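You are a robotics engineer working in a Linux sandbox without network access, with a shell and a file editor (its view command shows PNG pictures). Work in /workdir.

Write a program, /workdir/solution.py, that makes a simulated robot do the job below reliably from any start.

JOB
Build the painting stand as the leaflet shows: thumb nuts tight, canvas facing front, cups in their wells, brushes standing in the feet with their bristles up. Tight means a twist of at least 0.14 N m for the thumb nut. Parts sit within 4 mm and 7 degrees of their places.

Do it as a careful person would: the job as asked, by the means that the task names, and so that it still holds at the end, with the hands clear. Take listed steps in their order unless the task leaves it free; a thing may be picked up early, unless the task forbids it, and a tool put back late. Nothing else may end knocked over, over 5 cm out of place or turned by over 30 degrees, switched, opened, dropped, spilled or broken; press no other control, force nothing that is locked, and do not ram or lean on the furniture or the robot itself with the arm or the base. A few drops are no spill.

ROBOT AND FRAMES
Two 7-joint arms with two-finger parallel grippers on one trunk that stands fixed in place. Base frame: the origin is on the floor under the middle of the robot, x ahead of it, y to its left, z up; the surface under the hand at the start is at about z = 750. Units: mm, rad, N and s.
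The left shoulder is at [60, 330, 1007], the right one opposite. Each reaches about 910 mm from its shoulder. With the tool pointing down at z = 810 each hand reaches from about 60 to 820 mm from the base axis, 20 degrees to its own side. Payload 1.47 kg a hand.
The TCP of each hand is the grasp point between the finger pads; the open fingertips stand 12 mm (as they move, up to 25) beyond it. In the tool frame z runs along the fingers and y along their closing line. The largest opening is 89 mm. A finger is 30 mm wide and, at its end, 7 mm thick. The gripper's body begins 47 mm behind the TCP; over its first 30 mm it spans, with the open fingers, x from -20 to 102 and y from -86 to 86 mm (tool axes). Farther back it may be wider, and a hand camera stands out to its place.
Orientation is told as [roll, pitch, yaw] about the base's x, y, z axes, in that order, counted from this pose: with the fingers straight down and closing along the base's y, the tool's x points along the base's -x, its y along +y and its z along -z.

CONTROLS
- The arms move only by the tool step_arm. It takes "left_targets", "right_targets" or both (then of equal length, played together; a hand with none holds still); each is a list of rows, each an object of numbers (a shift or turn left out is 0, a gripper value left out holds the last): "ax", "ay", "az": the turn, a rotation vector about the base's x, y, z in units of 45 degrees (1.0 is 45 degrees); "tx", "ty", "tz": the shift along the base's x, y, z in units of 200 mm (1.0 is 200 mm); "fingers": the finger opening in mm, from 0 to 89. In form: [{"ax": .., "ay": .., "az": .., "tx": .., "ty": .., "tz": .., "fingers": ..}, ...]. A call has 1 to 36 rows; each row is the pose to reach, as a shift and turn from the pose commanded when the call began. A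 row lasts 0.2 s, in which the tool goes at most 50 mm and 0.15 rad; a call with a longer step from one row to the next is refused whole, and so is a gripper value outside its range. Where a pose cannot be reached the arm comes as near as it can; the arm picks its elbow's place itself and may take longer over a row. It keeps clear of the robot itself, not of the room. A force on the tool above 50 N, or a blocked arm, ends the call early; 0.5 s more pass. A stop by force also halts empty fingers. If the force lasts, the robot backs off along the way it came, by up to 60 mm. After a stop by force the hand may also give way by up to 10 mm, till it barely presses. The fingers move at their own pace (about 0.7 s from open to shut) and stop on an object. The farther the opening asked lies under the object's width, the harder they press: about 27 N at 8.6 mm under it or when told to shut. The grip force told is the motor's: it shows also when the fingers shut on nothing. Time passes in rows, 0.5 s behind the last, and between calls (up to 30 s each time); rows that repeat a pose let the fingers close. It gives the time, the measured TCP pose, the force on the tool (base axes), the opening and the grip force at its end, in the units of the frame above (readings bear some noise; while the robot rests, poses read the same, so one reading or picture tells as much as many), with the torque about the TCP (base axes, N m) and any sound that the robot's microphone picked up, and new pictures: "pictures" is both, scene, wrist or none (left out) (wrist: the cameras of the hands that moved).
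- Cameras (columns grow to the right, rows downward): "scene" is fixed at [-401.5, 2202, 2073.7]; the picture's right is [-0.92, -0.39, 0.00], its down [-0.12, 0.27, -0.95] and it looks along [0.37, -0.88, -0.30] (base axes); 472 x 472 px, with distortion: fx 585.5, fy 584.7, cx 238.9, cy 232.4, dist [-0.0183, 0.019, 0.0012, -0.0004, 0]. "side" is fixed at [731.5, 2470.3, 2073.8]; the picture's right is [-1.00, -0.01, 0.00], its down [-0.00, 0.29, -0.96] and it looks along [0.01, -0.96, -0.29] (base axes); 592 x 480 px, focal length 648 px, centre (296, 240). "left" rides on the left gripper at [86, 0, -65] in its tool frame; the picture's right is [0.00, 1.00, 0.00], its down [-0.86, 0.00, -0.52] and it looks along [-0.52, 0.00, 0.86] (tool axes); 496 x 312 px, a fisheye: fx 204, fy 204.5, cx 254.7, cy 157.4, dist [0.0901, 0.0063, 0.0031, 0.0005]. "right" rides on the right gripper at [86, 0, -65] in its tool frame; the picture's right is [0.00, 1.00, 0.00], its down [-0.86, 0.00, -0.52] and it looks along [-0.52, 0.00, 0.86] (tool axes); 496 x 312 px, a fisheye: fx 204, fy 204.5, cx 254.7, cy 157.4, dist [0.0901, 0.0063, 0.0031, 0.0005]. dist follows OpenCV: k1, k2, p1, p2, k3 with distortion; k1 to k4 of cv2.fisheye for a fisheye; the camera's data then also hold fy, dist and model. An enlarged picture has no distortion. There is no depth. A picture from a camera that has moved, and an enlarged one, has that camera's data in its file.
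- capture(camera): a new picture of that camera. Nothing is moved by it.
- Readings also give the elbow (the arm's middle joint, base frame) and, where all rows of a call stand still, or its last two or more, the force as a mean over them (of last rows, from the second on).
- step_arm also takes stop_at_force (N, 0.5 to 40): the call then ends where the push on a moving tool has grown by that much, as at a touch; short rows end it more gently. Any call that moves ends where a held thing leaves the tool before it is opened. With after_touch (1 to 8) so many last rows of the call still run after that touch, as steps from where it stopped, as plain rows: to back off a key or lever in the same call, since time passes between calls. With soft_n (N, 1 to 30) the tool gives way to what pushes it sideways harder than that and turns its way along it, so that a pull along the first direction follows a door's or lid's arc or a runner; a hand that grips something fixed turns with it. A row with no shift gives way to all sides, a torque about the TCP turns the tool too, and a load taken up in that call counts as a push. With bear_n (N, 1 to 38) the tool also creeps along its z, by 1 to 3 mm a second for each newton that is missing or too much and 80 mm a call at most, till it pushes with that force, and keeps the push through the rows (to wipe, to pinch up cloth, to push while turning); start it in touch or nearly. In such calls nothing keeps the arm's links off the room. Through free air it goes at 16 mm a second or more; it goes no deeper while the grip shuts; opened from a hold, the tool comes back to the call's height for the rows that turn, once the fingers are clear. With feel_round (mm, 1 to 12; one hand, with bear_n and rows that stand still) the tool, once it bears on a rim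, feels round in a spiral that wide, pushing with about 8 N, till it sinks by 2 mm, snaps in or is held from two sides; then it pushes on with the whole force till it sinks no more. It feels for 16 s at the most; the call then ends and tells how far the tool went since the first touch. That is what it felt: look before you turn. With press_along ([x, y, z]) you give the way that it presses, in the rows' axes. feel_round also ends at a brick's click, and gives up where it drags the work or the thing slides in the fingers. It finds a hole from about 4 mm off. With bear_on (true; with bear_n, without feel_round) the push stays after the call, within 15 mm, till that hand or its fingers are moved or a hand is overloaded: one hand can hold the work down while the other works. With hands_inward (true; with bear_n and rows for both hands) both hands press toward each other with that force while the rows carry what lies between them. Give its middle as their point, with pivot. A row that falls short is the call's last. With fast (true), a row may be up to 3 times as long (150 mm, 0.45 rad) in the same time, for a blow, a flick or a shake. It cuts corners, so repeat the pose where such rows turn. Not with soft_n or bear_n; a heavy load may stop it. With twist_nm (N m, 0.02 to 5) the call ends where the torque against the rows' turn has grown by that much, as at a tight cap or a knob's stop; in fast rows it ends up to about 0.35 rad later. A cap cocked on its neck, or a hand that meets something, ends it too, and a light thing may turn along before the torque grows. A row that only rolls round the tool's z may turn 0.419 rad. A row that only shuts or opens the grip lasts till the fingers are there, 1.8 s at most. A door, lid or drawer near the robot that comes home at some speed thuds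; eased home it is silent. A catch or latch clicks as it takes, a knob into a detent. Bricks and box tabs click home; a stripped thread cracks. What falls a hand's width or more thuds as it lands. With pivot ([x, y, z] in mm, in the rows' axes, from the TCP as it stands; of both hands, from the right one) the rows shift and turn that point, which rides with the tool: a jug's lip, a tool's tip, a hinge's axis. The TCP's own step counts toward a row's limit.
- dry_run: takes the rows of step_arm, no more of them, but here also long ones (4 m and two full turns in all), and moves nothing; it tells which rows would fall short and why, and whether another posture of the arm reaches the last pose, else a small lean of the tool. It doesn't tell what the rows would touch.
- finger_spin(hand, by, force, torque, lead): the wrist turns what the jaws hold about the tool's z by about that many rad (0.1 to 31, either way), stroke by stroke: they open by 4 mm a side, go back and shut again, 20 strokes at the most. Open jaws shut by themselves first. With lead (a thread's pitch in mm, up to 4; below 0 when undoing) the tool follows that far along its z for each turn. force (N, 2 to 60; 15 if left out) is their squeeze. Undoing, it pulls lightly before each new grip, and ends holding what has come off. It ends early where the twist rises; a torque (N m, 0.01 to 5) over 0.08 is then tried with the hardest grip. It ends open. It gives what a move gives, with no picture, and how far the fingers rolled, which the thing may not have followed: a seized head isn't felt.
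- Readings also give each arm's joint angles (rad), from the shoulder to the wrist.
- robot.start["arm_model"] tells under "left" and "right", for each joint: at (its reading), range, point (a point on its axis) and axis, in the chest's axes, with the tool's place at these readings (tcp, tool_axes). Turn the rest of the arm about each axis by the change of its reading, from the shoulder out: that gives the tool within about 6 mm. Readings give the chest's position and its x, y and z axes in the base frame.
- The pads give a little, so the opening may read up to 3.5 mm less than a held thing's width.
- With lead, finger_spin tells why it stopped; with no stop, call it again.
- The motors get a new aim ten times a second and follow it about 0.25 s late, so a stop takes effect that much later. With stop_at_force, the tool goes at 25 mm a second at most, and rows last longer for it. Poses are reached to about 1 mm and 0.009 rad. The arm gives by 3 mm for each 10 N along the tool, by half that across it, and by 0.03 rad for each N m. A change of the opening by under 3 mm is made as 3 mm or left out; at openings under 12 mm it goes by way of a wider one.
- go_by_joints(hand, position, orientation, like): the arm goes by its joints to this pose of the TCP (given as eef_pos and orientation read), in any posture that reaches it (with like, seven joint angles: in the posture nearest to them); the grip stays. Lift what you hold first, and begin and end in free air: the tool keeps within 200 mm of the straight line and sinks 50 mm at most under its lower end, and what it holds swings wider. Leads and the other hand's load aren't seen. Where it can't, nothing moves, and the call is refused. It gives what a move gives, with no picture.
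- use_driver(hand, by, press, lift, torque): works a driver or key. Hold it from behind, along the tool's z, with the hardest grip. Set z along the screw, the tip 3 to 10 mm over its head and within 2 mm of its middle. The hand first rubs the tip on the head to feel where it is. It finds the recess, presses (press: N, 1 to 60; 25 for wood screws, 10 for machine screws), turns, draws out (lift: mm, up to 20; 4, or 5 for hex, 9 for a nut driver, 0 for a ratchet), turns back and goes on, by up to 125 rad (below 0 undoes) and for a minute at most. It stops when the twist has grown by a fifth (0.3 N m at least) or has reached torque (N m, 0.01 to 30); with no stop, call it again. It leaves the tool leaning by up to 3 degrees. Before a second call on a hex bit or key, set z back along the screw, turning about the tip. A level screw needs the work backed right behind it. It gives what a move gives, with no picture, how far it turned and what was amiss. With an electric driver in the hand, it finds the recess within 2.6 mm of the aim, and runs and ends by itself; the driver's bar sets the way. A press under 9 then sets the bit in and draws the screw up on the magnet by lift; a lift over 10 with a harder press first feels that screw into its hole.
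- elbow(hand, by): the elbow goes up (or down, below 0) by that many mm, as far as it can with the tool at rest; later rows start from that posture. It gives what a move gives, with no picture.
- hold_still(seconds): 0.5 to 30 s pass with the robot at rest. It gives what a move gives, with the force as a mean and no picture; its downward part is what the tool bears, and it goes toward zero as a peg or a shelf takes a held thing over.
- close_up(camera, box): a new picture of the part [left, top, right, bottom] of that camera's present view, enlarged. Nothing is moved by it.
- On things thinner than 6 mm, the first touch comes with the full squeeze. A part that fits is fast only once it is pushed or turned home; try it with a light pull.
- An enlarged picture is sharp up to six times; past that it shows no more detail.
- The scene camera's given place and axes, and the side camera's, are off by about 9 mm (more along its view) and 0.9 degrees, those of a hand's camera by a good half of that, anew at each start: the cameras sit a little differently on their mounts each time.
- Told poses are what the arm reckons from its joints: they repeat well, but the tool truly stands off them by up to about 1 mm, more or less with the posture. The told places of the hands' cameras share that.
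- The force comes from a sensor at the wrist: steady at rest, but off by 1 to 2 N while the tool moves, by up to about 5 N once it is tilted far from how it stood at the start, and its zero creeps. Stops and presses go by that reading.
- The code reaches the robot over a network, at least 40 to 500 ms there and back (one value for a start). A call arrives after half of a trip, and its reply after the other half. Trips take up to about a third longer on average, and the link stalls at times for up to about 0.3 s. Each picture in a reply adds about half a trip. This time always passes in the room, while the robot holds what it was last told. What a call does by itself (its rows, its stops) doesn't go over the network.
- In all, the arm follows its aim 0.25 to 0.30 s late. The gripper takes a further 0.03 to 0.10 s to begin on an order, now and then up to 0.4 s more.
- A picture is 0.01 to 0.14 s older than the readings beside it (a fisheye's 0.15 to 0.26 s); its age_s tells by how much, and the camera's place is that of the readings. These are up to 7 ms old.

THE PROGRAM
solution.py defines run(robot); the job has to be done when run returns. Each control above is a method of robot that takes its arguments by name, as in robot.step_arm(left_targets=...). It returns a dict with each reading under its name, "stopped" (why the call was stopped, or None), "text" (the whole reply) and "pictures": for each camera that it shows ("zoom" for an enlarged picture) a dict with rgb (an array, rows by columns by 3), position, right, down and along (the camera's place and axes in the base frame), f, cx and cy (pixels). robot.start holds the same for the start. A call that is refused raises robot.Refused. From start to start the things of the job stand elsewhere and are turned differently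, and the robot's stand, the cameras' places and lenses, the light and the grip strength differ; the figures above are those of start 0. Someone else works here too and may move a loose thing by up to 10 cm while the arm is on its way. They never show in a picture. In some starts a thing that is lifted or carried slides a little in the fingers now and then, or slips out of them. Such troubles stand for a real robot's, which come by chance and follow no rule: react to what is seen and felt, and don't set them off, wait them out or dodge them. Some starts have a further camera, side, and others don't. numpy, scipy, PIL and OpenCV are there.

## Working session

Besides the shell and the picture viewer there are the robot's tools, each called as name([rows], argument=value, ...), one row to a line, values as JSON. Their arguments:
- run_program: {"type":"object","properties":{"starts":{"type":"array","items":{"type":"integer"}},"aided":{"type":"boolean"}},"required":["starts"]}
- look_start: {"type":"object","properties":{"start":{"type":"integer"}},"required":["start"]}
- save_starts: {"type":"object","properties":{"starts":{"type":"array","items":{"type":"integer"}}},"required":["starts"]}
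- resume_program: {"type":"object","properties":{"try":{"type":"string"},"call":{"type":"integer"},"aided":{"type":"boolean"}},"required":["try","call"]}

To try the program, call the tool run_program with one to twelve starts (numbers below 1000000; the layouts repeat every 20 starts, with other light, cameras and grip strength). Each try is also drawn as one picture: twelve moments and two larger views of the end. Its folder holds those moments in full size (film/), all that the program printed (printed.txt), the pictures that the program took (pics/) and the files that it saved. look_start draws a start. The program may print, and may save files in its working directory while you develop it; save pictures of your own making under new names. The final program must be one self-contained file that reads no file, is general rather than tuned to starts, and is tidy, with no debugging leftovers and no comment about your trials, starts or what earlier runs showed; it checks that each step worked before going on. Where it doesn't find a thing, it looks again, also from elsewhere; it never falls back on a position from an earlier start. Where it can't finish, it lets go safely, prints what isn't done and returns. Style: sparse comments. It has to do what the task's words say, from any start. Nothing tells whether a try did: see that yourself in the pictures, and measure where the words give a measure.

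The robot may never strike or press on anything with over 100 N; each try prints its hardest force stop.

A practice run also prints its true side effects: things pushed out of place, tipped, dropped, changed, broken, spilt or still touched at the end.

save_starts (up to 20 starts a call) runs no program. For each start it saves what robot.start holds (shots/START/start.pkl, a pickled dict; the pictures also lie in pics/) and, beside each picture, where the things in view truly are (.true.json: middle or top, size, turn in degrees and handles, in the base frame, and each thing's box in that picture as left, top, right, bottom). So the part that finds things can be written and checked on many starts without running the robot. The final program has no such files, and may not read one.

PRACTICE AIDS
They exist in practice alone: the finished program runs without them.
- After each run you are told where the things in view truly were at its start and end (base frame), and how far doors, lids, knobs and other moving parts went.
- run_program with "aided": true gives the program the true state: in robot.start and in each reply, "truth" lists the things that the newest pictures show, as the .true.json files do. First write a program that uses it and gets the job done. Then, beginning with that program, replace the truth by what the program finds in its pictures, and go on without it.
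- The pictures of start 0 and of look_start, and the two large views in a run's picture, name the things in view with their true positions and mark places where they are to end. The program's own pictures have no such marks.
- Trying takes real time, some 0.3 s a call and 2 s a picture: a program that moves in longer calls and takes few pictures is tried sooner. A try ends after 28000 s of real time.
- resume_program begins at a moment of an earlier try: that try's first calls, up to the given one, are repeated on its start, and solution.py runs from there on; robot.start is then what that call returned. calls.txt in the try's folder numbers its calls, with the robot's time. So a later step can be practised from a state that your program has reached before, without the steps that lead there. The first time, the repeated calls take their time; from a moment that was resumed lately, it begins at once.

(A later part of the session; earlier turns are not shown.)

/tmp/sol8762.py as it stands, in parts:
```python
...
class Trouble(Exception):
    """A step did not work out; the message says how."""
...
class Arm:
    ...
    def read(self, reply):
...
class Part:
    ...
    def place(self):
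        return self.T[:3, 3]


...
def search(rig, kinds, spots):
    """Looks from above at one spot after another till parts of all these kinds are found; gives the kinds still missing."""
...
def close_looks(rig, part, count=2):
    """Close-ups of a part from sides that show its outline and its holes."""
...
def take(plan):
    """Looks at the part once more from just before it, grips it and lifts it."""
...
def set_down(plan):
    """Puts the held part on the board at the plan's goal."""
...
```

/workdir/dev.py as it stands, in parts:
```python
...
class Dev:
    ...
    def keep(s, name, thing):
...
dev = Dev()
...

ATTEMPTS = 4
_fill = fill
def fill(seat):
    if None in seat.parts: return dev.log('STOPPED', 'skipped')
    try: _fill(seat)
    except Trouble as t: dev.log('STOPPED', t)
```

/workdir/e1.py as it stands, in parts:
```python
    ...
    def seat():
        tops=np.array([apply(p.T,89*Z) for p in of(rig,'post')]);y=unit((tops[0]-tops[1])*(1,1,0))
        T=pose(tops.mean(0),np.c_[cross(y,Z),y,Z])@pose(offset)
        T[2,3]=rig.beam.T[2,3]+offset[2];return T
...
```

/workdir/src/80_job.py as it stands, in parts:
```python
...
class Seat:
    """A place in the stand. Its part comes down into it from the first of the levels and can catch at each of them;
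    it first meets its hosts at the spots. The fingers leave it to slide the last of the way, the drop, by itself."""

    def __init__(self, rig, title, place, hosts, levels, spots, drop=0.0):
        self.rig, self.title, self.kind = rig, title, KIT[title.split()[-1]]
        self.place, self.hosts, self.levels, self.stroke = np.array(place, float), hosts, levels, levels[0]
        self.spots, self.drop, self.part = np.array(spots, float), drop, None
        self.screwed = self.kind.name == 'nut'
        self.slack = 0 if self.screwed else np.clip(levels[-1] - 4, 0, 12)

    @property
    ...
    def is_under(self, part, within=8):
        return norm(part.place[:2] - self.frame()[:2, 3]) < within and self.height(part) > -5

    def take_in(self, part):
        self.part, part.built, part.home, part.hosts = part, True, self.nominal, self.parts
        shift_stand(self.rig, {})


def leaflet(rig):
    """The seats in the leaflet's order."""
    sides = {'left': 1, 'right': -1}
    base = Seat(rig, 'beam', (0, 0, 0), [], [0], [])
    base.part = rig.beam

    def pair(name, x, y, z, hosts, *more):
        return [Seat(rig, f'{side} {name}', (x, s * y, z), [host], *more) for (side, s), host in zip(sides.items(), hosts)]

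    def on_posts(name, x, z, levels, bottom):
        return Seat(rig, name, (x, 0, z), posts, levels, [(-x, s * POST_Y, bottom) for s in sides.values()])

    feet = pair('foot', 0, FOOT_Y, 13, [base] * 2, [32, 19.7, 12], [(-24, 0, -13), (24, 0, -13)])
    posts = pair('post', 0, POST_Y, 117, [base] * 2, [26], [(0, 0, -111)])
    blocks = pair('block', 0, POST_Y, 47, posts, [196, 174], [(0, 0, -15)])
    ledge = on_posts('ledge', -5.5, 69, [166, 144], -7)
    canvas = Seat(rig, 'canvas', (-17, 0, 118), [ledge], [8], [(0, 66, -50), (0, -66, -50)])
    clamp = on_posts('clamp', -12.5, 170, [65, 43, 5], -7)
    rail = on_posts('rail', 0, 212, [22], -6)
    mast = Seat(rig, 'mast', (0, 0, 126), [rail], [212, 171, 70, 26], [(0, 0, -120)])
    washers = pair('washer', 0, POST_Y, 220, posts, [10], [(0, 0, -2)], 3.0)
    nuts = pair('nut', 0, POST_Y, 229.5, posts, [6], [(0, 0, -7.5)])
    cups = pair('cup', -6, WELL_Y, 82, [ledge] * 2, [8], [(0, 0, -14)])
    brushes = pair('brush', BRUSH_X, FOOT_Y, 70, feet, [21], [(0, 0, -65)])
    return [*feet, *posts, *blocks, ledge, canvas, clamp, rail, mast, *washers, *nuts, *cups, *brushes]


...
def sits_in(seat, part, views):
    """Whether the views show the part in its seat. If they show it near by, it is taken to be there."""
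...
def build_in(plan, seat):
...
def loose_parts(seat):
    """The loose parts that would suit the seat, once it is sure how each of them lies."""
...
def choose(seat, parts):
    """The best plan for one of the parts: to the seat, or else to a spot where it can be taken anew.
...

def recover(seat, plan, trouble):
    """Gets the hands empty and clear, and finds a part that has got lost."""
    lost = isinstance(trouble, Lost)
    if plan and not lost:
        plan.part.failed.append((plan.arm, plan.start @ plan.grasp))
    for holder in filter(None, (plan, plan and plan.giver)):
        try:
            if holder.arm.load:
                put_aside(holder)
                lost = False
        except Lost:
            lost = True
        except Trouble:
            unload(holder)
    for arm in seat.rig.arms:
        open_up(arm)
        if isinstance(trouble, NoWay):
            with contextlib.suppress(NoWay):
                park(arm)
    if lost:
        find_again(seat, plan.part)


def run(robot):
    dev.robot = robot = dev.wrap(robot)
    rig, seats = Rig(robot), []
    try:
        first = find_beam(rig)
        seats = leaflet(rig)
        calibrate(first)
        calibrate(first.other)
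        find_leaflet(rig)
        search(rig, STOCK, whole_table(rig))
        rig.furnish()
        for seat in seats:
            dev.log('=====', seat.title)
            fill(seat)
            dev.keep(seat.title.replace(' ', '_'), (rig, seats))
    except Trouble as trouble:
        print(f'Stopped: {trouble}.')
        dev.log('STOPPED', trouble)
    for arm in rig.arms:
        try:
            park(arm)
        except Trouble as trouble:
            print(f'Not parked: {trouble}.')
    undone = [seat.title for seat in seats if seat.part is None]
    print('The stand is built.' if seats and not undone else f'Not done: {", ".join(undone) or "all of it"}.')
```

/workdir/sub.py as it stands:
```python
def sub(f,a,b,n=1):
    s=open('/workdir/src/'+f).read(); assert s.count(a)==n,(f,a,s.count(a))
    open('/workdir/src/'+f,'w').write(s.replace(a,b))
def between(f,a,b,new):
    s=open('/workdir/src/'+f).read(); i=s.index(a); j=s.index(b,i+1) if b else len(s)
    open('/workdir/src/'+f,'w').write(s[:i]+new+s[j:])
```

```bash
cd /workdir && cat src/00_head.py src/15_kinds.py src/35_find.py
```

```text
"""Builds the painting stand of the leaflet with two arms and their hand cameras.

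Lengths are in mm, angles in rad, forces in N. A pose is a 4 x 4 matrix in the base frame.
"""
import contextlib
import copy
import functools
import itertools

import cv2
import numpy as np
from scipy.sparse.csgraph import dijkstra
from scipy.spatial.transform import Rotation

HANDS = ('left', 'right')
X, Y, Z = np.eye(3)
DEG = np.pi / 180


# ---------------------------------------------------------------- geometry

def turn(vector):
    return cv2.Rodrigues(np.asarray(vector, float))[0]


def turn_of(R):
    return Rotation.from_matrix(R[:3, :3]).as_rotvec()


def pose(p=(0, 0, 0), R=None):
    T = np.eye(4)
    T[:3, 3] = p
    if R is not None:
        T[:3, :3] = R
    return T


def spin(vector):
    return pose(R=turn(vector))


def inv(T):
    return pose(-T[:3, :3].T @ T[:3, 3], T[:3, :3].T)


def apply(T, points):
    return np.asarray(points, float) @ T[:3, :3].T + T[:3, 3]


def nudged(T, twist):
    """T shifted and turned about its own origin, both in base axes."""
    return pose(T[:3, 3] + twist[:3], turn(twist[3:]) @ T[:3, :3])


def twist_between(A, B):
    return np.r_[B[:3, 3] - A[:3, 3], turn_of(B[:3, :3] @ A[:3, :3].T)]


def norm(v):
    return np.linalg.norm(v, axis=-1)


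def unit(v):
    v = np.asarray(v, float)
    return v / (norm(v)[..., None] + 1e-12)


def cross(a, b):
    return a[..., [1, 2, 0]] * b[..., [2, 0, 1]] - a[..., [2, 0, 1]] * b[..., [1, 2, 0]]


def angle(a, b):
    return np.arccos(np.clip(np.sum(unit(a) * unit(b), axis=-1), -1, 1))


CORNERS = np.array(list(itertools.product((-1., 1.), repeat=3)))


class Boxes:
    """A set of oriented boxes."""

    def __init__(self, centre=(), half=(), axes=None):
        self.centre = np.asarray(centre, float).reshape(-1, 3)
        self.half = np.asarray(half, float).reshape(-1, 3)
        self.axes = np.tile(np.eye(3), (len(self.half), 1, 1)) if axes is None else np.asarray(axes)

    @staticmethod
    def spans(*spans):
        s = np.array(spans, float).reshape(-1, 3, 2)
        return Boxes(s.mean(2), np.abs(s[..., 1] - s[..., 0]) / 2)

    @staticmethod
    def join(sets):
        sets = [Boxes()] + list(sets)
        return Boxes(*(np.concatenate([getattr(s, k) for s in sets]) for k in ('centre', 'half', 'axes')))

    def __len__(self):
        return len(self.half)

    def __add__(self, other):
        return Boxes.join([self, other])

    def __getitem__(self, which):
        return Boxes(self.centre[which], self.half[which], self.axes[which].reshape(-1, 3, 3))

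    def at(self, T):
        return Boxes(apply(T, self.centre), self.half, T[:3, :3] @ self.axes)

    def grown(self, by):
        return Boxes(self.centre, np.maximum(self.half + by, 0.01), self.axes)

    def corners(self):
        return (self.centre[:, None] + (CORNERS * self.half[:, None]) @ self.axes.transpose(0, 2, 1)).reshape(-1, 3)

    def distance(self, points):
        """From each point to each box."""
        local = (np.asarray(points)[None] - self.centre[:, None]) @ self.axes
        return norm(np.maximum(np.abs(local) - self.half[:, None], 0)).T

    def hides(self, points, eye):
        if not len(self) or not len(points):
            return np.zeros(len(points), bool)
        start = (points[None] - self.centre[:, None]) @ self.axes
        ray = (eye - points)[None] @ self.axes
        ray[np.abs(ray) < 1e-9] = 1e-9
        a, b = (-self.half[:, None] - start) / ray, (self.half[:, None] - start) / ray
        enter, leave = np.minimum(a, b).max(2), np.maximum(a, b).min(2)
        return ((leave > np.maximum(enter, 0)) & (enter < 1)).any(0)

    def gaps(self, other, limit=40.0):
        """Per box, a lower bound of its distance to the other set; below 0 where they overlap."""
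        out = np.full(len(self), float(limit))
        if not len(self) or not len(other):
            return out
        i, j = np.nonzero(other.distance(self.centre) - norm(self.half)[:, None] < limit)
        if not len(i):
            return out
        A, a, b = self.axes[i].transpose(0, 2, 1), self.half[i], other.half[j]
        R = A @ other.axes[j]
        t = np.einsum('nij,nj->ni', A, other.centre[j] - self.centre[i])
        M = np.abs(R)
        gap = np.maximum((np.abs(t) - a - np.einsum('nij,nj->ni', M, b)).max(1),
                         (np.abs(np.einsum('ni,nij->nj', t, R)) - b - np.einsum('ni,nij->nj', a, M)).max(1))
        p, q = [1, 2, 0], [2, 0, 1]
        across = (np.abs(t[:, q, None] * R[:, p] - t[:, p, None] * R[:, q])
                  - a[:, p, None] * M[:, q] - a[:, q, None] * M[:, p]
                  - b[:, None, p] * M[:, :, q] - b[:, None, q] * M[:, :, p])
        length = np.sqrt(np.maximum(1 - R ** 2, 1e-12))
        gap = np.maximum(gap, np.where(length > 0.05, across / length, -1e9).max((1, 2)))
        np.minimum.at(out, i, gap)
        return out

    def gap(self, other, limit=40.0):
        return self.gaps(other, limit).min(initial=limit)


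def rotations(axis, count, flip=None):
    turns = [spin(axis * 2 * np.pi * k / count) for k in range(count)]
    return turns + ([T @ spin(flip * np.pi) for T in turns] if flip is not None else [])


class Kind(Shape):
    """A part of the kit. Its frame lies as the stand's does once it is built in:
    x to the back, y to the left, z up."""

    def __init__(self, name, paint, grams, turns=(np.eye(4),), rests=(Z,), step=2.5):
        super().__init__(paint, step)
        self.name, self.weight, self.turns, self.rests = name, grams / 102, list(turns), rests
        self.pinches, self.props = [], Boxes()
        self.round = len(self.turns) >= 12
        self.handle, self.upright, self.play = np.zeros(3), 0.0, (0.3, 0.3, 0.3, 0.003, 0.003, 0.005)
        self.heart, self.aside, self.perch = np.zeros(3), np.zeros(3), 0.0

    def fancy(self, grasps, middles):
        """What speaks against these grasps for building it in."""
        coaxial = (1 + grasps[..., 2, 2]) * 50 + norm(grasps[..., :2, 3])
        return norm(middles - self.handle) / 35 + self.upright * coaxial

    def way(self, T):
        """The level direction in which it is longest at this pose."""
        return unit(T[:3, np.argmax((self.high - self.low) * norm(T[:2, :3].T))] * (1, 1, 0))

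    def props_at(self, T):
        way = self.way(T)
        return self.props.at(pose(T[:3, 3], np.c_[way, cross(Z, way), Z]))

    def pinch(self, axis, *faces):
        """The fingers may close along this axis on these spans."""
        self.pinches.append((axis, Boxes.spans(*faces)))
        return self

    def bar(self, x, y, z, *axes):
        for axis in axes:
            self.pinch(axis, (x, y, z))
        return self.slab(x, y, z)

    def disc(self, radius, low, high):
        for a in (0, 30 * DEG, 60 * DEG):
            self.solid += Boxes([(0, 0, (low + high) / 2)], [(radius, 0.27 * radius, (high - low) / 2)]).at(spin(a * Z))
            self.solid += Boxes([(0, 0, (low + high) / 2)], [(0.27 * radius, radius, (high - low) / 2)]).at(spin(a * Z))
        for a in (0, 45 * DEG):
            self.opaque += Boxes([(0, 0, (low + high) / 2)], [(0.7 * radius, 0.7 * radius, (high - low) / 2 - 0.1)]).at(spin(a * Z))
        return self


POST_Y, FOOT_Y, WELL_Y, BRUSH_X, BEAM_TOP, SHOULDER, GROOVE = 66.0, 100.0, 102.0, -64.0, 32.0, 89.0, -1.0


def kit():
    both = (-1, 1)
    beam = Kind('beam', 'beech', 200)
    a, b = FOOT_Y - 9.3, FOOT_Y + 9.3
    beam.prism([(-120, 0), (120, 0), (120, 32), (b, 32), (b, 12), (a, 12), (a, 32), (-a, 32), (-a, 12), (-b, 12),
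                (-b, 32), (-120, 32)], 0, -24, 24)
    beam.fill(*[((-24, 24), y, (0, 32)) for y in ((-a, a), (b, 120), (-120, -b))], ((-24, 24), (-120, 120), (0, 12)))
    beam.slot(0, 0, (8.5, 20.5), (32, 1))

    post = Kind('post', 'beech', 22, rotations(Z, 4), (X,)).bar((-6, 6), (-6, 6), (-111, SHOULDER), 0)
    post.tube(SHOULDER, 111, 3, painted=False).ring(0, 0, 3, (111, 1), hole=False, count=12)
    post.solid += Boxes.spans(((-3, 3), (-3, 3), (SHOULDER, 111)))
    post.opaque += Boxes.spans(((-2.1, 2.1), (-2.1, 2.1), (SHOULDER, 110.8)))

    foot = Kind('foot', 'beech', 42, rests=(Z, Y, X))
    foot.prism([(-13, -80), (13, -80), (13, 80), (-13, 80), (-13, 24.4), (-0.7, 24.4), (-0.7, -24.4), (-13, -24.4)],
               1, -9, 9).ring(BRUSH_X, 0, 3.8, (13, 1))
    legs = [(x, (-9, 9), (-13, 13)) for x in ((-80, -24.4), (24.4, 80))]
    bridge = ((-24.4, 24.4), (-9, 9), (-0.7, 13))
    foot.fill(bridge, *legs).pinch(1, bridge, *legs).pinch(2, legs[0]).pinch(2, legs[1])

    block = Kind('block', 'walnut', 18, rotations(Z, 4, X), step=2.0).bar((-16, 16), (-16, 16), (-15, 15), 0, 2)
    block.slot(0, 0, (12.8, 12.8), (15, 1), (-15, -1))

    faces = ((7, 1), (-7, -1))
    ledge = Kind('ledge', 'beech', 100, rests=(Z, X)).bar((-27.5, 27.5), (-124, 124), (-7, 7), 0, 2)
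    ledge.pinch(0, ((-27.5, -20), (-50, 50), (GROOVE + 1, 7)))
    ledge.solid = Boxes.spans(((-27.5, 27.5), (-124, 124), (-7, GROOVE)), ((-27.5, -20), (-76, 76), (-7, 7)),
                              ((-3, 27.5), (-76, 76), (-7, 7)), *[((-27.5, 27.5), (s * 76, s * 124), (-7, 7)) for s in both])
    ledge.slot(5.5, 0, (9.1, 21.1), *faces).slot(-11.5, 0, (17, 152), (7, 1))
    clamp = Kind('clamp', 'cherry', 70, rests=(Z, X)).bar((-24.5, 24.5), (-84, 84), (-7, 7), 0, 2)
    clamp.slot(12.5, 0, (9, 21), *faces).slot(-4.5, 0, (17, 152), (-7, -1))
    rail = Kind('rail', 'beech', 30, rotations(Z, 2, X), (Z, X)).bar((-12, 12), (-84, 84), (-6, 6), 0, 2)
    rail.slot(0, 0, (9, 21), (6, 1), (-6, -1))
    for side in both:
        beam.slot(0, side * POST_Y, (12.1, 12.1), (32, 1))
        ledge.slot(5.5, side * POST_Y, (12.6, 12.6), *faces).ring(-0.5, side * WELL_Y, 15.4, (7, 1), count=32)
        clamp.slot(12.5, side * POST_Y, (12.6, 12.6), *faces)
        rail.ring(0, side * POST_Y, 3.6, (6, 1), (-6, -1))

    canvas = Kind('canvas', 'linen', 60, rests=(Z, X, Y), step=4).bar((-8, 8), (-75, 75), (-50, 50), 0)
    mast = Kind('mast', 'cherry', 25, rotations(Z, 2, X), (X, Y)).bar((-4, 4), (-10, 10), (-120, 120), 0, 1)

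    washer = Kind('washer', 'steel', 8, rotations(Z, 24, X), step=1.5).disc(10, -2, 2)
    washer.ring(0, 0, 10, (2, 1), (-2, -1), hole=False, depth=4, count=32).ring(0, 0, 3.6, (2, 1), (-2, -1))
    washer.pinch(0, ((-10, 10), (-1, 1), (-2, 2)))

    nut = Kind('nut', 'brass', 45, rotations(Z, 12), (Z, X), 1.5).disc(13, -2, 7.5).disc(8, -7.5, -2)
    nut.prism([(13.5 * np.cos(t), 13.5 * np.sin(t)) for t in (np.arange(12) + 0.5) * 30 * DEG], 2, -2, 7.5, False)
    nut.ring(0, 0, 3.2, (7.5, 1), (-7.5, -1)).ring(0, 0, 8, (-7.5, -1), hole=False, depth=5)
    nut.tube(-2, 7.5, 13.2).tube(-7.5, -2, 8)
    nut.pinch(0, ((-13, 13), (-3, 3), (-2, 7.5))).pinch(0, ((-8, 8), (-3, 3), (-7.5, -2)))

    cup = Kind('cup', 'steel', 10, rotations(Z, 24), (Z, X), 2.0).disc(15, -14, 14).tube(-14, 14, 15)
    cup.ring(0, 0, 15, (-14, -1), hole=False, count=32).ring(0, 0, 14.7, (14, 1), count=48)
    cup.pinch(0, ((-15, 15), (-1, 1), (-14, 14)))

    brush = Kind('brush', 'red', 6, rotations(Z, 24), (X,)).fill(((-3.6, 3.6), (-3.6, 3.6), (-65, 65)))
    brush.opaque = Boxes.spans(((-2.4, 2.4), (-2.4, 2.4), (-64, 48)))
    brush.tube(-63, 24.7, 3.5).band(24.7, 3.5).tube(24.7, 46.7, 3.5, 2.8, False).tube(54, 63, 2.6, 0.5, False)
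    brush.ring(0, 0, 3.2, (-65, -1), hole=False, count=10).pinch(0, ((-3.6, 3.6), (-1, 1), (-65, 26)))
    beam.play, post.play = (1.2, 1.2, 1.0, 0.003, 0.003, 0.003), (0.2, 0.2, 0.3, 0.0015, 0.0015, 0.006)
    canvas.play = brush.play = (0.8, 0.8, 0.4, 0.005, 0.015, 0.01)
    block.play = nut.play = washer.play = (0.4, 0.4, 0.4, 0.01, 0.01, 0.05)
    post.handle, brush.handle, nut.upright = -45 * Z, -15 * Z, 10.0
    canvas.props = Boxes.spans(*[((-41, 41), (s * 8.5, s * 15), (-50, -37)) for s in both])
    post.props = mast.props = Boxes.spans(*[((s * 64, s * 75), (-24, 24), (-13, -5)) for s in both])
    brush.props = Boxes.spans(*[((s * 25, s * 35), (-9.5, 9.5), (-10, 3)) for s in both])
    washer.props = Boxes.spans(((-4, 4), (-4, 4), (-9, -2)))
    post.heart, brush.heart, canvas.aside = -11 * Z, -18 * Z, -16 * X
    post.perch = mast.perch = washer.perch = brush.perch = 7.0
    return {k.name: k.done() for k in (beam, post, foot, block, ledge, canvas, clamp, rail, mast, washer, nut, cup, brush)}


KIT = kit()
STOCK = [KIT[name] for name in ('ledge', 'clamp', 'canvas', 'mast', 'post', 'post', 'foot', 'foot', 'rail', 'block',
                                'block', 'brush', 'brush', 'nut', 'nut', 'cup', 'cup', 'washer', 'washer')]


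# ---------------------------------------------------------------- finding parts in pictures

CELL = 2.0
SURE, LIKELY = 0.8, 0.55
FLAT = (6, 6, 0.1, 1e-4, 1e-4, 0.1)


def up_to(axis):
    """A turn that brings this axis of a part to the top."""
    return spin(np.pi * X) if axis[2] < -0.9 else spin(unit(cross(axis, Z)) * angle(axis, Z))


class Chart:
    """The views of one station laid flat on a level plane: colours, and how the edges run."""

    def __init__(self, views, level, low, high):
        self.station, self.level, self.low = views[0].station, level, np.asarray(low, float)
        x, y = np.meshgrid(*[np.arange(a, b, CELL) for a, b in zip(low, high)], indexing='ij')
        points = np.c_[x.ravel(), y.ravel(), np.full(x.size, level)]
        layers, depth = np.zeros(x.shape + (5,), np.float32), np.zeros(x.shape)
        for view in views:
            uv = view.project(points)
            blur = 0.4 * CELL * view.f[0] / (self.station.T[2, 3] - level)
            rgb = cv2.remap(cv2.GaussianBlur(view.rgb.astype(np.float32), (0, 0), blur),
                            uv.reshape(*x.shape, 2).astype(np.float32), None, cv2.INTER_LINEAR)
            log = np.log(rgb + 30)
            log = 2 * log - log.mean(2, keepdims=True)
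            gx, gy = cv2.Sobel(log, -1, 0, 1) / 4, cv2.Sobel(log, -1, 1, 0) / 4
            xx, yy, xy = (gx * gx).mean(2), (gy * gy).mean(2), (gx * gy).mean(2)
            inside = cv2.distanceTransform(view.inside(uv).reshape(x.shape).astype(np.uint8), cv2.DIST_C, 3)
            better = inside > np.maximum(depth, 1)
            layers[better] = np.dstack([rgb, np.dstack([xx - yy, 2 * xy]) / (xx + yy + 0.15 ** 2)[..., None]])[better]
            depth[better] = inside[better]
        self.rgb, self.edges = layers[..., :3], cv2.GaussianBlur(layers[..., 3:], (0, 0), 0.7)

    def colour(self, paint):
        if paint == 'linen':
            return sky_blue(self.rgb, self.station.eye.tint)
        like = likeness(self.rgb, paint, self.station.eye.tint)
        if paint == 'steel':
            grey = self.rgb.mean(2) + 5
            like = like * np.clip(np.log(cv2.medianBlur(grey.clip(0, 255).astype(np.uint8), 25) / grey + 1e-3) / 0.2, 0, 1)
        return like

    def suggest(self, kind, rest, ground, most=5):
        """Rough poses at which the part, lying with that axis up, would match, each with its merit."""
        R = up_to(rest)
        corners = apply(R, kind.solid.corners())
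        top, length = corners[:, 2].max(), norm(corners[:, :2]).max()
        P, tangent, out, weight, sort = kind.seen_from(3000 * rest + 1e-3, 6000)
        P, tangent = (apply(R, v) @ (1, 1j, 0) for v in (P, tangent))
        normal = 1j * tangent * np.sign((apply(R, out) @ (1, -1j, 0) * 1j * tangent).real)
        weight = weight * np.where(sort == 0, 1, 0.4)
        weight, painted = weight / weight.sum(), (sort == 0) / max((sort == 0).sum(), 1)
        eye = self.station.T[:3, 3]
        z = 0.7 * kind.perch - corners[:, 2].min()
        scale = (eye[2] - self.level) / (eye[2] - self.level + 14 - z - top)
        half = int(scale * (length + 6) / CELL) + 1
        layers = np.dstack([self.edges, self.colour(kind.paint)]).astype(np.float32)
        layers = cv2.copyMakeBorder(layers, half, half, half, half, cv2.BORDER_CONSTANT)
        upright = kind.round and abs(rest[2]) > 0.9
        yaws = np.linspace(0, np.pi, 1 if upright else int(np.pi * length / 6) + 3, endpoint=False)
        best, best_yaw = np.full(self.rgb.shape[:2], -9.0), np.zeros(self.rgb.shape[:2])
        for yaw in yaws:
            spun = np.exp(1j * yaw)
            cells = [(scale * (P + d * normal) * spun / CELL).round() for d in (0, -3, 4)]
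            rows, columns = (int(max(np.abs(f(c)).max() for c in cells)) for f in (np.real, np.imag))
            pattern = np.zeros((2 * rows + 1, 2 * columns + 1, 3), np.float32)
            double = (normal * spun) ** 2 * weight
            for cell, layer, amount in ((0, 0, double.real), (0, 1, double.imag), (1, 2, 0.4 * painted),
                                        (2, 2, (1.5 if kind.paint == 'linen' else -0.2) * painted)):
                np.add.at(pattern[..., layer], (cells[cell].real.astype(int) + rows, cells[cell].imag.astype(int) + columns), amount)
            merit = cv2.matchTemplate(layers[half - rows:len(layers) - half + rows, half - columns:layers.shape[1] - half + columns],
                                      pattern, cv2.TM_CCORR)
            best_yaw[merit > best] = yaw
            best = np.maximum(best, merit)
        peaks = np.argwhere(best >= cv2.dilate(best, np.ones((13, 13))))
        found = []
        for i, j in peaks[np.argsort(-best[tuple(peaks.T)])[:most]]:
            xy = eye[:2] + (self.low + CELL * np.array([i, j]) - eye[:2]) / scale
            found.append((best[i, j], pose(np.r_[xy, ground(xy) + z], turn(best_yaw[i, j] * Z)) @ R))
        return found


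@functools.cache
def lookalikes(kind):
    """The turns that leave a part's rough outline as it is but not the part itself."""
    size, found = kind.high - kind.low, []
    for R in sorted(Rotation.create_group('O').as_matrix().round(), key=lambda R: -np.trace(R)):
        T = pose(kind.heart) @ pose(R=R) @ pose(-kind.heart)
        if (np.abs(np.log(np.abs(R) @ size / size)) < 0.4).all() and not any(
                np.allclose(T, F @ S, atol=1e-6) for F in found for S in kind.turns):
            found.append(T)
    return found


def showing(views, kind, T):
    corners = apply(T, np.r_[kind.solid.corners(), [np.zeros(3)]])
    return [view for view in views if view.inside(view.project(corners), -20).any()]


def painting(T, views, blind):
    """How much of the canvas's front is blue, and how much brighter its upper half, the sky, is; None if unseen."""
    grid = np.array([(-8, y, z) for y in range(-66, 67, 12) for z in range(-42, 43, 12)])
    points, colours, heights = apply(T, grid), [np.zeros((0, 3))], []
    for view in views:
        eye, uv = view.station.T[:3, 3], view.project(points)
        seen = view.inside(uv) & ~(blind + view.station.blind).hides(points, eye)
        if seen.any() and unit(eye - T[:3, 3]) @ T[:3, 0] < -0.15:
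            colours.append(view.sample(uv[seen][None])[0])
            heights += list(grid[seen, 2])
    rgb, upper = np.concatenate(colours), np.array(heights) > 0
    if min(upper.sum(), (~upper).sum()) < 8:
        return None
    return sky_blue(rgb, views[0].station.eye.tint).mean(), np.log((rgb[upper].mean() + 5) / (rgb[~upper].mean() + 5))


def colours_at(points, views, blind):
    """The colours at some groups of points, from each view that shows a group's first point."""
    found = [np.zeros((0, points.shape[1], 3))]
    for view in views:
        uv = view.project(points.reshape(-1, 3)).reshape(len(points), -1, 2)
        seen = view.inside(uv[:, 0]) & ~(blind + view.station.blind).hides(points[:, 0], view.station.T[:3, 3])
        if seen.any():
            found.append(view.sample(uv[seen]))
    return np.concatenate(found)


def filling(kind, T, views, blind):
    """How well the colours inside the part's outline suit it."""
    like = np.concatenate([likeness(colours_at(apply(T, kind.core)[:, None], [view], blind), kind.paint, view.station.eye.tint)
                           for view in views] + [np.zeros((0, 1))])
    return np.minimum(3 * like, 1).sum() / max(len(like), 1)


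def shine(T, views, blind):
    """How much of a cup's rim stands out as a bright line."""
    ring = [[(r * np.cos(t), r * np.sin(t), 14.2) for r in (14.7, 14.2, 15.2, 12.5, 17)] for t in np.arange(0, 360, 10) * DEG]
    grey = colours_at(apply(T, ring), views, blind + KIT['cup'].opaque.at(T)).mean(2) + 10
    return np.clip(np.log(grey[:, :3].max(1) / grey[:, 3:].min(1)) / 0.2, 0, 1) @ (grey[:, :3].max(1) > 1.03 * grey[:, 3:].max(1)) / (len(grey) + 5)


def settled(kind, T, views, blind, reach, sway=None, sigma=(12, 12, 4, 0.1, 0.1, 0.1)):
    body, views = Body(kind, T, sigma), showing(views, kind, T)
    body.traces = fit([body], views, blind + kind.props_at(T), reach, sway) if views else []
    if kind.name == 'canvas':
        blue, sky = painting(body.T, views, blind) or (0.05, 0.02 * body.T[2, 2])
        body.score *= min(0.6 + 2 * blue, 1.15)
        body.worth += body.count * min(blue, 0.3) * (2 + np.sign(sky))
    elif kind.name == 'cup':
        body.credit(0.5 * (shine(body.T, views, blind) - 0.6))
    else:
        body.credit(min(filling(kind, body.T, views, blind) - 0.8, 0))
    return body


def askew(kind, T):
    """Twists to the ways in which a part seen at T might lie instead: higher, lower, leaning on something, or toppled."""
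    way, shifts = kind.way(T), [6 * Z, 12 * Z]
    if (kind.high - kind.low).max() > 60:
        shifts, leans = shifts + [13 * way], [22 * way, 45 * way, 13 * cross(Z, way)]
    else:
        leans = [lean * turn(a * DEG * Z) @ way for a in (0, 45, 90, 135) for lean in (26, 85)[:len(kind.rests)]]
    return [side * twist for twist in [np.r_[shift, 0, 0, 0] for shift in shifts]
            + [np.r_[0, 0, 0, lean * DEG] for lean in leans] for side in (1, -1)]


def best_pose(kind, T, views, blind, sway, thorough):
    """The pose near T that the views bear out best. Its lead tells by how much it beats the lookalikes."""
    best = settled(kind, T, views, blind, 9, sway)
    for twist in askew(kind, T) if thorough else ():
        if best.score < 0.9:
            best = max(best, settled(kind, nudged(T, twist), views, blind, 8, sway), key=lambda b: b.worth)
    rivals = [best]
    if best.score > 0.35:
        rivals += [settled(kind, best.T @ F, views, blind, 5, sway) for F in lookalikes(kind)[1:]]
    best.worth += 0.01 * best.count
    rivals.sort(key=lambda b: -b.worth)
    rivals[0].lead = rivals[0].worth - rivals[1].worth if len(rivals) > 1 else np.inf
    return rivals[0]


def laid_flat(kind, T, level):
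    """The nearest pose in which the part rests squarely at that level."""
    axis = np.argmax(np.abs(T[2, :3]))
    up = T[:3, axis] * np.sign(T[2, axis])
    flat = nudged(T, np.r_[0, 0, 0, unit(cross(up, Z)) * angle(up, Z)])
    return raised(flat, level - apply(flat, kind.solid.corners())[:, 2].min())


def grounded(body, views, blind, sway, ground):
    """The body lying flat on the board, the table or its props, if the views allow that."""
    kind = body.shape
    lowest = apply(body.T, kind.solid.corners())[:, 2].min()
    level = max(ground(point) for point in apply(body.T, 0.8 * kind.core))
    flats = [settled(kind, laid_flat(kind, body.T, level + perch), views, blind, 4, sway, FLAT)
             for perch in {0, kind.perch} if abs(level + perch - lowest) < 14]
    flat = max(flats, key=lambda b: b.worth, default=None)
    if flat is None or flat.score < body.score - 0.06:
        return body
    flat.flat, flat.lead = True, body.lead
    return flat


def overlap(kind, T, others):
    """Whether the part would take up room that one of the others has."""
    return kind.solid.grown(-2).at(T).gap(Boxes.join(o.solid.at(at) for o, at in others), 1) < -1


def recognise(kinds, sights, rig, without=()):
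    """Looks for parts of these kinds in the views of some stations; gives the bodies found."""
    views = sum(sights, [])
    level = rig.middle[2] + 10
    charts = []
    for sight in filter(None, sights):
        beam, station = Body(rig.beam.kind, rig.beam.T, (0.01, 0.01, 0.01, 1e-5, 1e-5, 1e-5)), sight[0].station
        fit([beam], showing(sight, beam.shape, beam.T), rig.blind(rig.beam), 6, (1.0, 0.004))
        dev.log('registered', station.sway * dev.K, beam.score, beam.count, level=1)
        if beam.score > 0.7:
            station.told = station.T @ inv(station.eye.mount)
        station.sway, below = np.zeros(6), station.T[:2, 3]
        charts.append(Chart(sight, level, below - (250, 230), below + (330, 230)))
    known = [(p.kind, p.T) for p in rig.parts if p not in without]
    wanted, found, tried, doubtful = list(kinds), [], {}, []

    def taken():
        return known + [(b.shape, b.T) for b in found]

    def examine(kind, T, thorough):
        blind = Boxes.join([rig.hiding] + [k.opaque.at(at) for k, at in taken()])
        body = best_pose(kind, T, views, blind, (0.4, 0.0007), thorough)
        if body.score > 0.45:
            body = grounded(body, views, blind, (0.6, 0.0015), rig.ground)
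        gap = kind.solid.at(body.T).gap(blind)
        body.credit(-0.02 * max(gap - kind.perch - 6, -3 - gap, 0))
        return body if gap > -7 and body.count > 50 else None

    def accept(bodies, least):
        for body in sorted(bodies, key=lambda b: 0.15 * (abs(b.T[2, :3] @ b.shape.rests[0]) < 0.5) - b.score):
            if body.score > least and body.shape in wanted and not overlap(body.shape, body.T, taken()):
                wanted.remove(body.shape)
                found.append(body)

    for thorough in (False, True):
        for kind in dict.fromkeys(wanted):
            hints = [hint for rest in (kind.rests[1:] if thorough else kind.rests[:1]) for chart in charts
                     for hint in chart.suggest(kind, rest, rig.ground)]
            tried[kind] = sorted(tried.get(kind, []) + hints, key=lambda hint: -hint[0])
            seen = []
            for merit, T in tried[kind]:
                if kind not in wanted or len(seen) > 3 + wanted.count(kind):
                    break
                if overlap(kind, T, taken()) or any(norm(T[:3, 3] - S[:3, 3]) < 12 and abs(T[2, :3] @ S[2, :3]) > 0.9 for S in seen):
                    continue
                seen.append(T)
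                if thorough and not kind.perch:
                    T = raised(T, rig.middle[2] - BOARD / 2 - rig.ground(T[:3, 3]))
                body = examine(kind, T, thorough)
                dev.log('   try', kind.name, thorough, float(merit), T[:3, 3].round(), *([body.T[:3, 3].round(), body.score, body.count, body.lead] if body else []), level=1)
                if body:
                    doubtful.append(body)
                    odd = kind.paint == 'steel' and abs(body.T[2, 2]) < 0.5 or kind.name == 'block' and not body.flat
                    accept([body], SURE + 0.1 * odd)
    accept(doubtful, LIKELY)
    return found
```

```bash
cd /workdir && grep -h "TROUBLE" runs/01[678]_start*/log.txt | sed 's/\[[^]]*\] //' | sort | uniq -c | sort -rn; grep -B3 -A1 -i "slip\|left the\|leaves the" runs/018_start*/texts.txt | grep -v "^--" | cut -c1-330 | head -50
```

```text
     13 TROUBLE right brush the right brush does not sit in its place
     12 TROUBLE right washer the washer can not be gripped where it lies
     11 TROUBLE left washer the left washer does not sit in its place
      8 TROUBLE left washer the washer has slid too far in the fingers
      6 TROUBLE right post the post can not be gripped where it lies
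      4 TROUBLE right washer the right washer does not sit in its place
      4 TROUBLE left washer the washer can not be gripped where it lies
      3 TROUBLE right post the left arm was stopped on its way
      3 TROUBLE right nut no loose nut is to be found
      3 TROUBLE right brush the left arm finds no free way
      3 TROUBLE right block no loose block is to be found
      3 TROUBLE left brush the left brush does not sit in its place
      3 TROUBLE ledge the ledge is not between the fingers
      2 TROUBLE right brush the fingers met something on their way to the brush
      2 TROUBLE right brush the brush can not be gripped where it lies
      2 TROUBLE right brush no loose brush is to be found
      2 TROUBLE right block the right arm was stopped on its way
      2 TROUBLE mast the mast has slid too far in the fingers
      2 TROUBLE left brush the fingers met something on their way to the brush
      2 TROUBLE left block the block lies askew
      2 TROUBLE ledge no loose ledge is to be found
      2 TROUBLE clamp no loose clamp is to be found
      1 TROUBLE right washer the washer is not where it was
      1 TROUBLE right post the right arm was stopped on its way
      1 TROUBLE right foot the foot is not where it was
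      1 TROUBLE right foot the foot is not between the fingers
      1 TROUBLE right cup the right arm was stopped on its way
      1 TROUBLE right brush the right brush does not go in
      1 TROUBLE right brush the brush is not where it was
      1 TROUBLE right block the fingers met something on their way to the block
      1 TROUBLE right block the block is not between the fingers
      1 TROUBLE rail the rail is not between the fingers
      1 TROUBLE mast the mast is not where it was
      1 TROUBLE mast the mast does not sit in its place
      1 TROUBLE mast the left arm was stopped on its way
      1 TROUBLE mast the fingers did not close on the mast as they should
      1 TROUBLE mast no loose mast is to be found
      1 TROUBLE left washer step_arm was refused: row 1 steps farther than a row can; nothing moved
      1 TROUBLE left post the left arm was stopped on its way
      1 TROUBLE left nut the right arm was stopped on its way
      1 TROUBLE left nut the nut is not between the fingers
      1 TROUBLE left foot the left foot does not sit in its place
      1 TROUBLE left foot the foot is not between the fingers
      1 TROUBLE ledge the right arm was stopped on its way
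      1 TROUBLE ledge the ledge is not where it was
      1 TROUBLE ledge the ledge has slid too far in the fingers
      1 TROUBLE clamp the clamp is not where it was
      1 TROUBLE clamp the clamp is not between the fingers
      1 TROUBLE clamp the clamp does not sit in its place
runs/018_start12/texts.txt-chest position: [-0.2, -0.1, 1007.0]
runs/018_start12/texts.txt-chest axes: [[1.0, 0.0, 0.0], [0.0, 1.0, 0.0], [0.0, 0.0, 1.0]]
runs/018_start12/texts.txt-head pan, tilt: [-0.033, 0.878]
runs/018_start12/texts.txt:stopped in row 3 (right hand): the held thing left the tool; the commanded pose is now the measured one
runs/018_start12/texts.txt-#110 step_arm {}
runs/018_start15/texts.txt-chest position: [-0.6, 0.5, 1006.9]
runs/018_start15/texts.txt-chest axes: [[1.0, 0.0001, 0.0006], [-0.0001, 1.0, -0.0004], [-0.0006, 0.0004, 1.0]]
runs/018_start15/texts.txt-heard: thud
runs/018_start15/texts.txt:stopped (right hand): the held thing left the tool; the commanded pose is now the measured one
runs/018_start15/texts.txt-#351 step_arm {}
runs/018_start20/texts.txt-chest axes: [[1.0, 0.0001, 0.0008], [-0.0001, 1.0, 0.0], [-0.0008, 0.0, 1.0]]
runs/018_start20/texts.txt-head pan, tilt: [0.08, 0.974]
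runs/018_start20/texts.txt-heard: thud
runs/018_start20/texts.txt:stopped (left hand): the held thing left the tool; the commanded pose is now the measured one
runs/018_start20/texts.txt-#242 step_arm {}
runs/018_start20/texts.txt-chest position: [0.2, 0.1, 1007.2]
runs/018_start20/texts.txt-chest axes: [[1.0, 0.0, 0.0], [0.0, 1.0, 0.0], [0.0, 0.0, 1.0]]
runs/018_start20/texts.txt-head pan, tilt: [0.08, 0.974]
runs/018_start20/texts.txt:stopped (right hand): the held thing left the tool; the commanded pose is now the measured one
runs/018_start20/texts.txt-#818 step_arm {}
runs/018_start28/texts.txt-chest axes: [[1.0, 0.0, 0.0], [0.0, 1.0, 0.0], [0.0, 0.0, 1.0]]
runs/018_start28/texts.txt-head pan, tilt: [-0.122, 0.941]
runs/018_start28/texts.txt-heard: thud
runs/018_start28/texts.txt:stopped in row 1 (right hand): the held thing left the tool; the commanded pose is now the measured one
runs/018_start28/texts.txt-#385 step_arm {'stop_at_force': 4}
runs/018_start28/texts.txt-chest position: [0.0, 0.1, 1007.0]
runs/018_start28/texts.txt-chest axes: [[1.0, 0.0, 0.0], [0.0, 1.0, 0.0], [0.0, 0.0, 1.0]]
runs/018_start28/texts.txt-head pan, tilt: [-0.122, 0.941]
runs/018_start28/texts.txt:stopped in row 3 (left hand): the held thing left the tool; the commanded pose is now the measured one
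runs/018_start28/texts.txt-#740 step_arm {}
runs/018_start28/texts.txt-chest position: [0.0, 0.1, 1007.0]
runs/018_start28/texts.txt-chest axes: [[1.0, 0.0, 0.0], [0.0, 1.0, 0.0], [0.0, 0.0, 1.0]]
runs/018_start28/texts.txt-head pan, tilt: [-0.122, 0.941]
runs/018_start28/texts.txt:stopped (right hand): the held thing left the tool; the commanded pose is now the measured one
runs/018_start28/texts.txt-#773 step_arm {}
runs/018_start5/texts.txt-chest position: [-0.2, -0.0, 1007.0]
runs/018_start5/texts.txt-chest axes: [[1.0, 0.0001, 0.0002], [-0.0001, 1.0, -0.0001], [-0.0002, 0.0001, 1.0]]
runs/018_start5/texts.txt-head pan, tilt: [-0.143, 0.92]
runs/018_start5/texts.txt:stopped (right hand): the held thing left the tool; the commanded pose is now the measured one
runs/018_start5/texts.txt-#933 step_arm {}
```

```bash
cd /workdir && cat > slips.py <<'E'
import re,sys,glob,numpy as np
for d in sorted(sum([glob.glob(f'runs/{r}_start*') for r in sys.argv[1:]],[])):
    try: t=open(d+'/texts.txt').read()
    except: continue
    calls=re.split(r'^#(?=\d+ )',t,flags=re.M)[1:]
    log=open(d+'/log.txt').read().splitlines()
    def pos(c,h):
        m=re.search(h+r'_eef_pos: (\[.*?\])',c); return np.array(eval(m.group(1))) if m else None
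    for k,c in enumerate(calls):
        m=re.search(r'\((\w+) hand\): the held thing left',c)
        if m:
            h=m.group(1); n=int(c.split()[0])
            g=[l for l in log if 'gripped' in l and 'can not' not in l and int(l[1:].split()[0])<=n][-1]; gn=int(g[1:].split()[0])
            s=[l for l in log if '=====' in l and int(l[1:].split()[0])<=n][-1].split('===== ')[1]
            p0=pos([x for x in calls if int(x.split()[0])==gn][0],h); p=pos(c,h)
            clk=lambda c: float(re.search(r'clock: ([\d.]+)',c).group(1))
            f=[l for l in log if ('found' in l or 'inspect' in l) and int(l[1:].split()[0])>n][:1]
            print(d[5:],s,c.split()[1],'calls',n-gn,'dt %.1f'%(clk(c)-clk([x for x in calls if int(x.split()[0])==gn][0])),'from',p0.round(),'moved',(p-p0).round(),'thud' if 'thud' in c else '',f[0].split('] ',1)[1][:60] if f else None)
E
python3 slips.py 015 016 017 018
```

```text
015_start0 ledge go_by_joints calls 2 dt 3.4 from [468. 306. 798.] moved [ 25. -20.  87.]  found ledge [482.05 309.66 768.63] [-0.  0.  1.] 0.99 0.23 T
016_start6 left post go_by_joints calls 2 dt 3.2 from [541. 346. 794.] moved [-73. -84. 106.] thud found post [480.8  272.98 768.12] [ 1. -0. -0.] 0.76 0.01 Tr
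016_start6 right post go_by_joints calls 2 dt 2.1 from [477. 220. 806.] moved [ 0.  0. 40.]  found post [478.97 265.71 768.12] [ 1. -0. -0.] 0.78 0.03 Tr
016_start8 right block go_by_joints calls 2 dt 3.0 from [ 370. -501.  791.] moved [143. 162. 214.] thud found block [ 521.82 -360.73  776.95] [-0. -0.  1.] 0.97 0.2
016_start8 ledge step_arm calls 37 dt 37.0 from [467. 206. 797.] moved [  28. -295.   65.]  TROUBLE ledge no loose ledge is to be found
017_start12 right post go_by_joints calls 2 dt 3.0 from [642. 299. 794.] moved [  0. -92. 120.] thud found post [689.55 207.67 755.41] [ 1. -0.  0.] 0.89 0.05 Tr
017_start13 right foot step_arm calls 1 dt 1.6 from [ 584. -460.  782.] moved [ 0.  0. 40.]  found foot [ 613.19 -471.18  758.72] [0. 1. 0.] 0.97 0.07 Tr
017_start15 mast go_by_joints calls 2 dt 3.4 from [561. 478. 791.] moved [  5. -39. 184.] thud found mast [539.7  384.5  765.82] [ 1. -0. -0.] 0.97 inf Tru
017_start17 rail step_arm calls 1 dt 1.4 from [421. 185. 790.] moved [-0.  0. 39.]  found rail [420.69 185.71 767.53] [ 0. -0.  1.] 0.95 inf Tru
017_start17 left nut step_arm calls 1 dt 1.6 from [ 418. -380.  792.] moved [ 1. -0. 40.]  found nut [ 419.97 -383.09  769.05] [ 0. -0.  1.] 0.91 0.31 
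017_start19 ledge step_arm calls 39 dt 36.9 from [419. 224. 796.] moved [  26. -295.  122.]  inspect ledge [ 0.81  0.88  0.17  2.23  0.7  -1.77] 0.98 0.2
017_start5 right post go_by_joints calls 2 dt 3.1 from [642. 245. 794.] moved [  -9. -127.  152.] thud found post [678.31 118.08 763.5 ] [ 0.98 -0.18  0.06] 0.86 0
018_start12 left foot step_arm calls 1 dt 1.4 from [ 518. -332.  790.] moved [ 0. -0. 40.]  found foot [ 516.79 -282.95  774.46] [ 0. -0.  1.] 0.95 0.15
018_start15 right block go_by_joints calls 2 dt 3.3 from [ 376. -349.  792.] moved [ 85. 153. 149.] thud found block [ 459.23 -225.55  777.69] [-1. -0. -0.] 0.97 0.3
018_start20 right post go_by_joints calls 2 dt 3.2 from [642. 347. 794.] moved [  -5. -119.  141.] thud found post [678.66 192.24 755.5 ] [ 1. -0.  0.] 0.83 0.02 Tr
018_start20 left nut go_by_joints calls 2 dt 2.1 from [ 417. -280.  792.] moved [ 0.  0. 40.]  found nut [ 417.21 -280.01  768.99] [ 0. -0.  1.] 0.91 0.35 
018_start28 right block step_arm calls 7 dt 8.4 from [ 379. -483.  790.] moved [146. 328. 251.] thud inspect block [   3.14    2.2   -11.81  165.58 -255.64  -48.
018_start28 ledge step_arm calls 1 dt 1.4 from [468. 206. 795.] moved [ 0.  0. 40.]  found ledge [477.31 214.7  769.04] [-0. -0.  1.] 0.99 0.22 T
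018_start28 ledge go_by_joints calls 3 dt 4.6 from [453. 224. 796.] moved [  43. -294.  249.]  inspect ledge [-0.47 -2.08 -4.67 82.85 -1.31 -3.05] 0.96 0.2
018_start5 right cup go_by_joints calls 2 dt 2.7 from [ 635. -443.  801.] moved [-18.  28.  48.]  found cup [ 623.71 -439.89  775.77] [-0.  0.  1.] 0.88 0.43 
```

```bash
cd /workdir && cat sub.py && cat > p.py <<'E'
from sub import *
between('80_job.py','def fill(seat):','def recover(seat, plan, trouble):','''def attempt(seat):
    """One go at building a part into the seat; tells whether it went without trouble."""
    plan = None
    try:
        parts = loose_parts(seat)
        if seat.is_under(parts[0]) and not seat.screwed and sits_in(seat, parts[0], close_looks(seat.rig, parts[0])):
            seat.take_in(parts[0])
            return True
        plan = choose(seat, parts)
        dev.plan(plan)
        if plan and plan.stroke:
            build_in(plan, seat)
        elif plan:
            take(plan)
            set_down(plan)
        return True
    except Trouble as trouble:
        print(f'{seat.title}: {trouble}')
        dev.log('TROUBLE', seat.title, trouble)
        recover(seat, plan, trouble)
        return False


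''')
sub('80_job.py','''def run(robot):''','''def review(seat):
    """Looks whether the part still sits in the seat, and counts it as loose again if not."""
    part = seat.part
    seat.part, part.built = None, False
    if any(sits_in(seat, part, close_looks(seat.rig, part, count)) for count in (1, 2)):
        seat.take_in(part)
    else:
        print(f'The {seat.title} has left its place.')
        dev.log('TROUBLE', seat.title, 'has left its place')
        part.sure = False


def build(seats):
    """Fills the seats in their order. After a mishap it looks at the parts that nothing holds yet."""
    while seat := next((seat for seat in seats if seat.part is None), None):
        if seat.attempts == ATTEMPTS:
            raise Trouble(f'the {seat.title} could not be built in')
        dev.log('=====', seat.title)
        seat.attempts += 1
        if not attempt(seat):
            for built in seats:
                if built.part and built.shaky and not (built.keeper and built.keeper.part):
                    review(built)
        dev.keep(seat.title.replace(' ', '_'), (seat.rig, seats))


def run(robot):''')
sub('80_job.py','''        for seat in seats:
            dev.log('=====', seat.title)
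            fill(seat)
            dev.keep(seat.title.replace(' ', '_'), (rig, seats))
''','''        build(seats)
''')
sub('80_job.py','''        self.spots, self.drop, self.part = np.array(spots, float), drop, None
        self.screwed = self.kind.name == 'nut'
''','''        self.spots, self.drop, self.attempts = np.array(spots, float), drop, 0
        self.part = self.keeper = None
        self.screwed, self.shaky = self.kind.name == 'nut', self.kind.name in ('canvas', 'washer', 'cup', 'brush')
''')
sub('80_job.py','''    return [*feet, *posts''','''    for seat, keeper in zip([canvas, *washers], [clamp, *nuts]):
        seat.keeper = keeper
    return [*feet, *posts''')
sub('80_job.py','''    it first meets its hosts at the spots. The fingers leave it to slide the last of the way, the drop, by itself."""''','''    it first meets its hosts at the spots. The fingers leave it to slide the last of the way, the drop, by itself.
    A shaky part can be knocked out again till the keeper's part is in."""''')
between('../dev.py','ATTEMPTS = 4',None,'') if 0 else None
E
PYTHONPATH=. python3 p.py; tail -8 dev.py
```

```text
def sub(f,a,b,n=1):
    s=open('/workdir/src/'+f).read(); assert s.count(a)==n,(f,a,s.count(a))
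    open('/workdir/src/'+f,'w').write(s.replace(a,b))
def between(f,a,b,new):
    s=open('/workdir/src/'+f).read(); i=s.index(a); j=s.index(b,i+1) if b else len(s)
    open('/workdir/src/'+f,'w').write(s[:i]+new+s[j:])
Rig.sheet = None; Rig.slides = 0; Plan.giver = None

ATTEMPTS = 4
_fill = fill
def fill(seat):
    if None in seat.parts: return dev.log('STOPPED', 'skipped')
    try: _fill(seat)
    except Trouble as t: dev.log('STOPPED', t)
```

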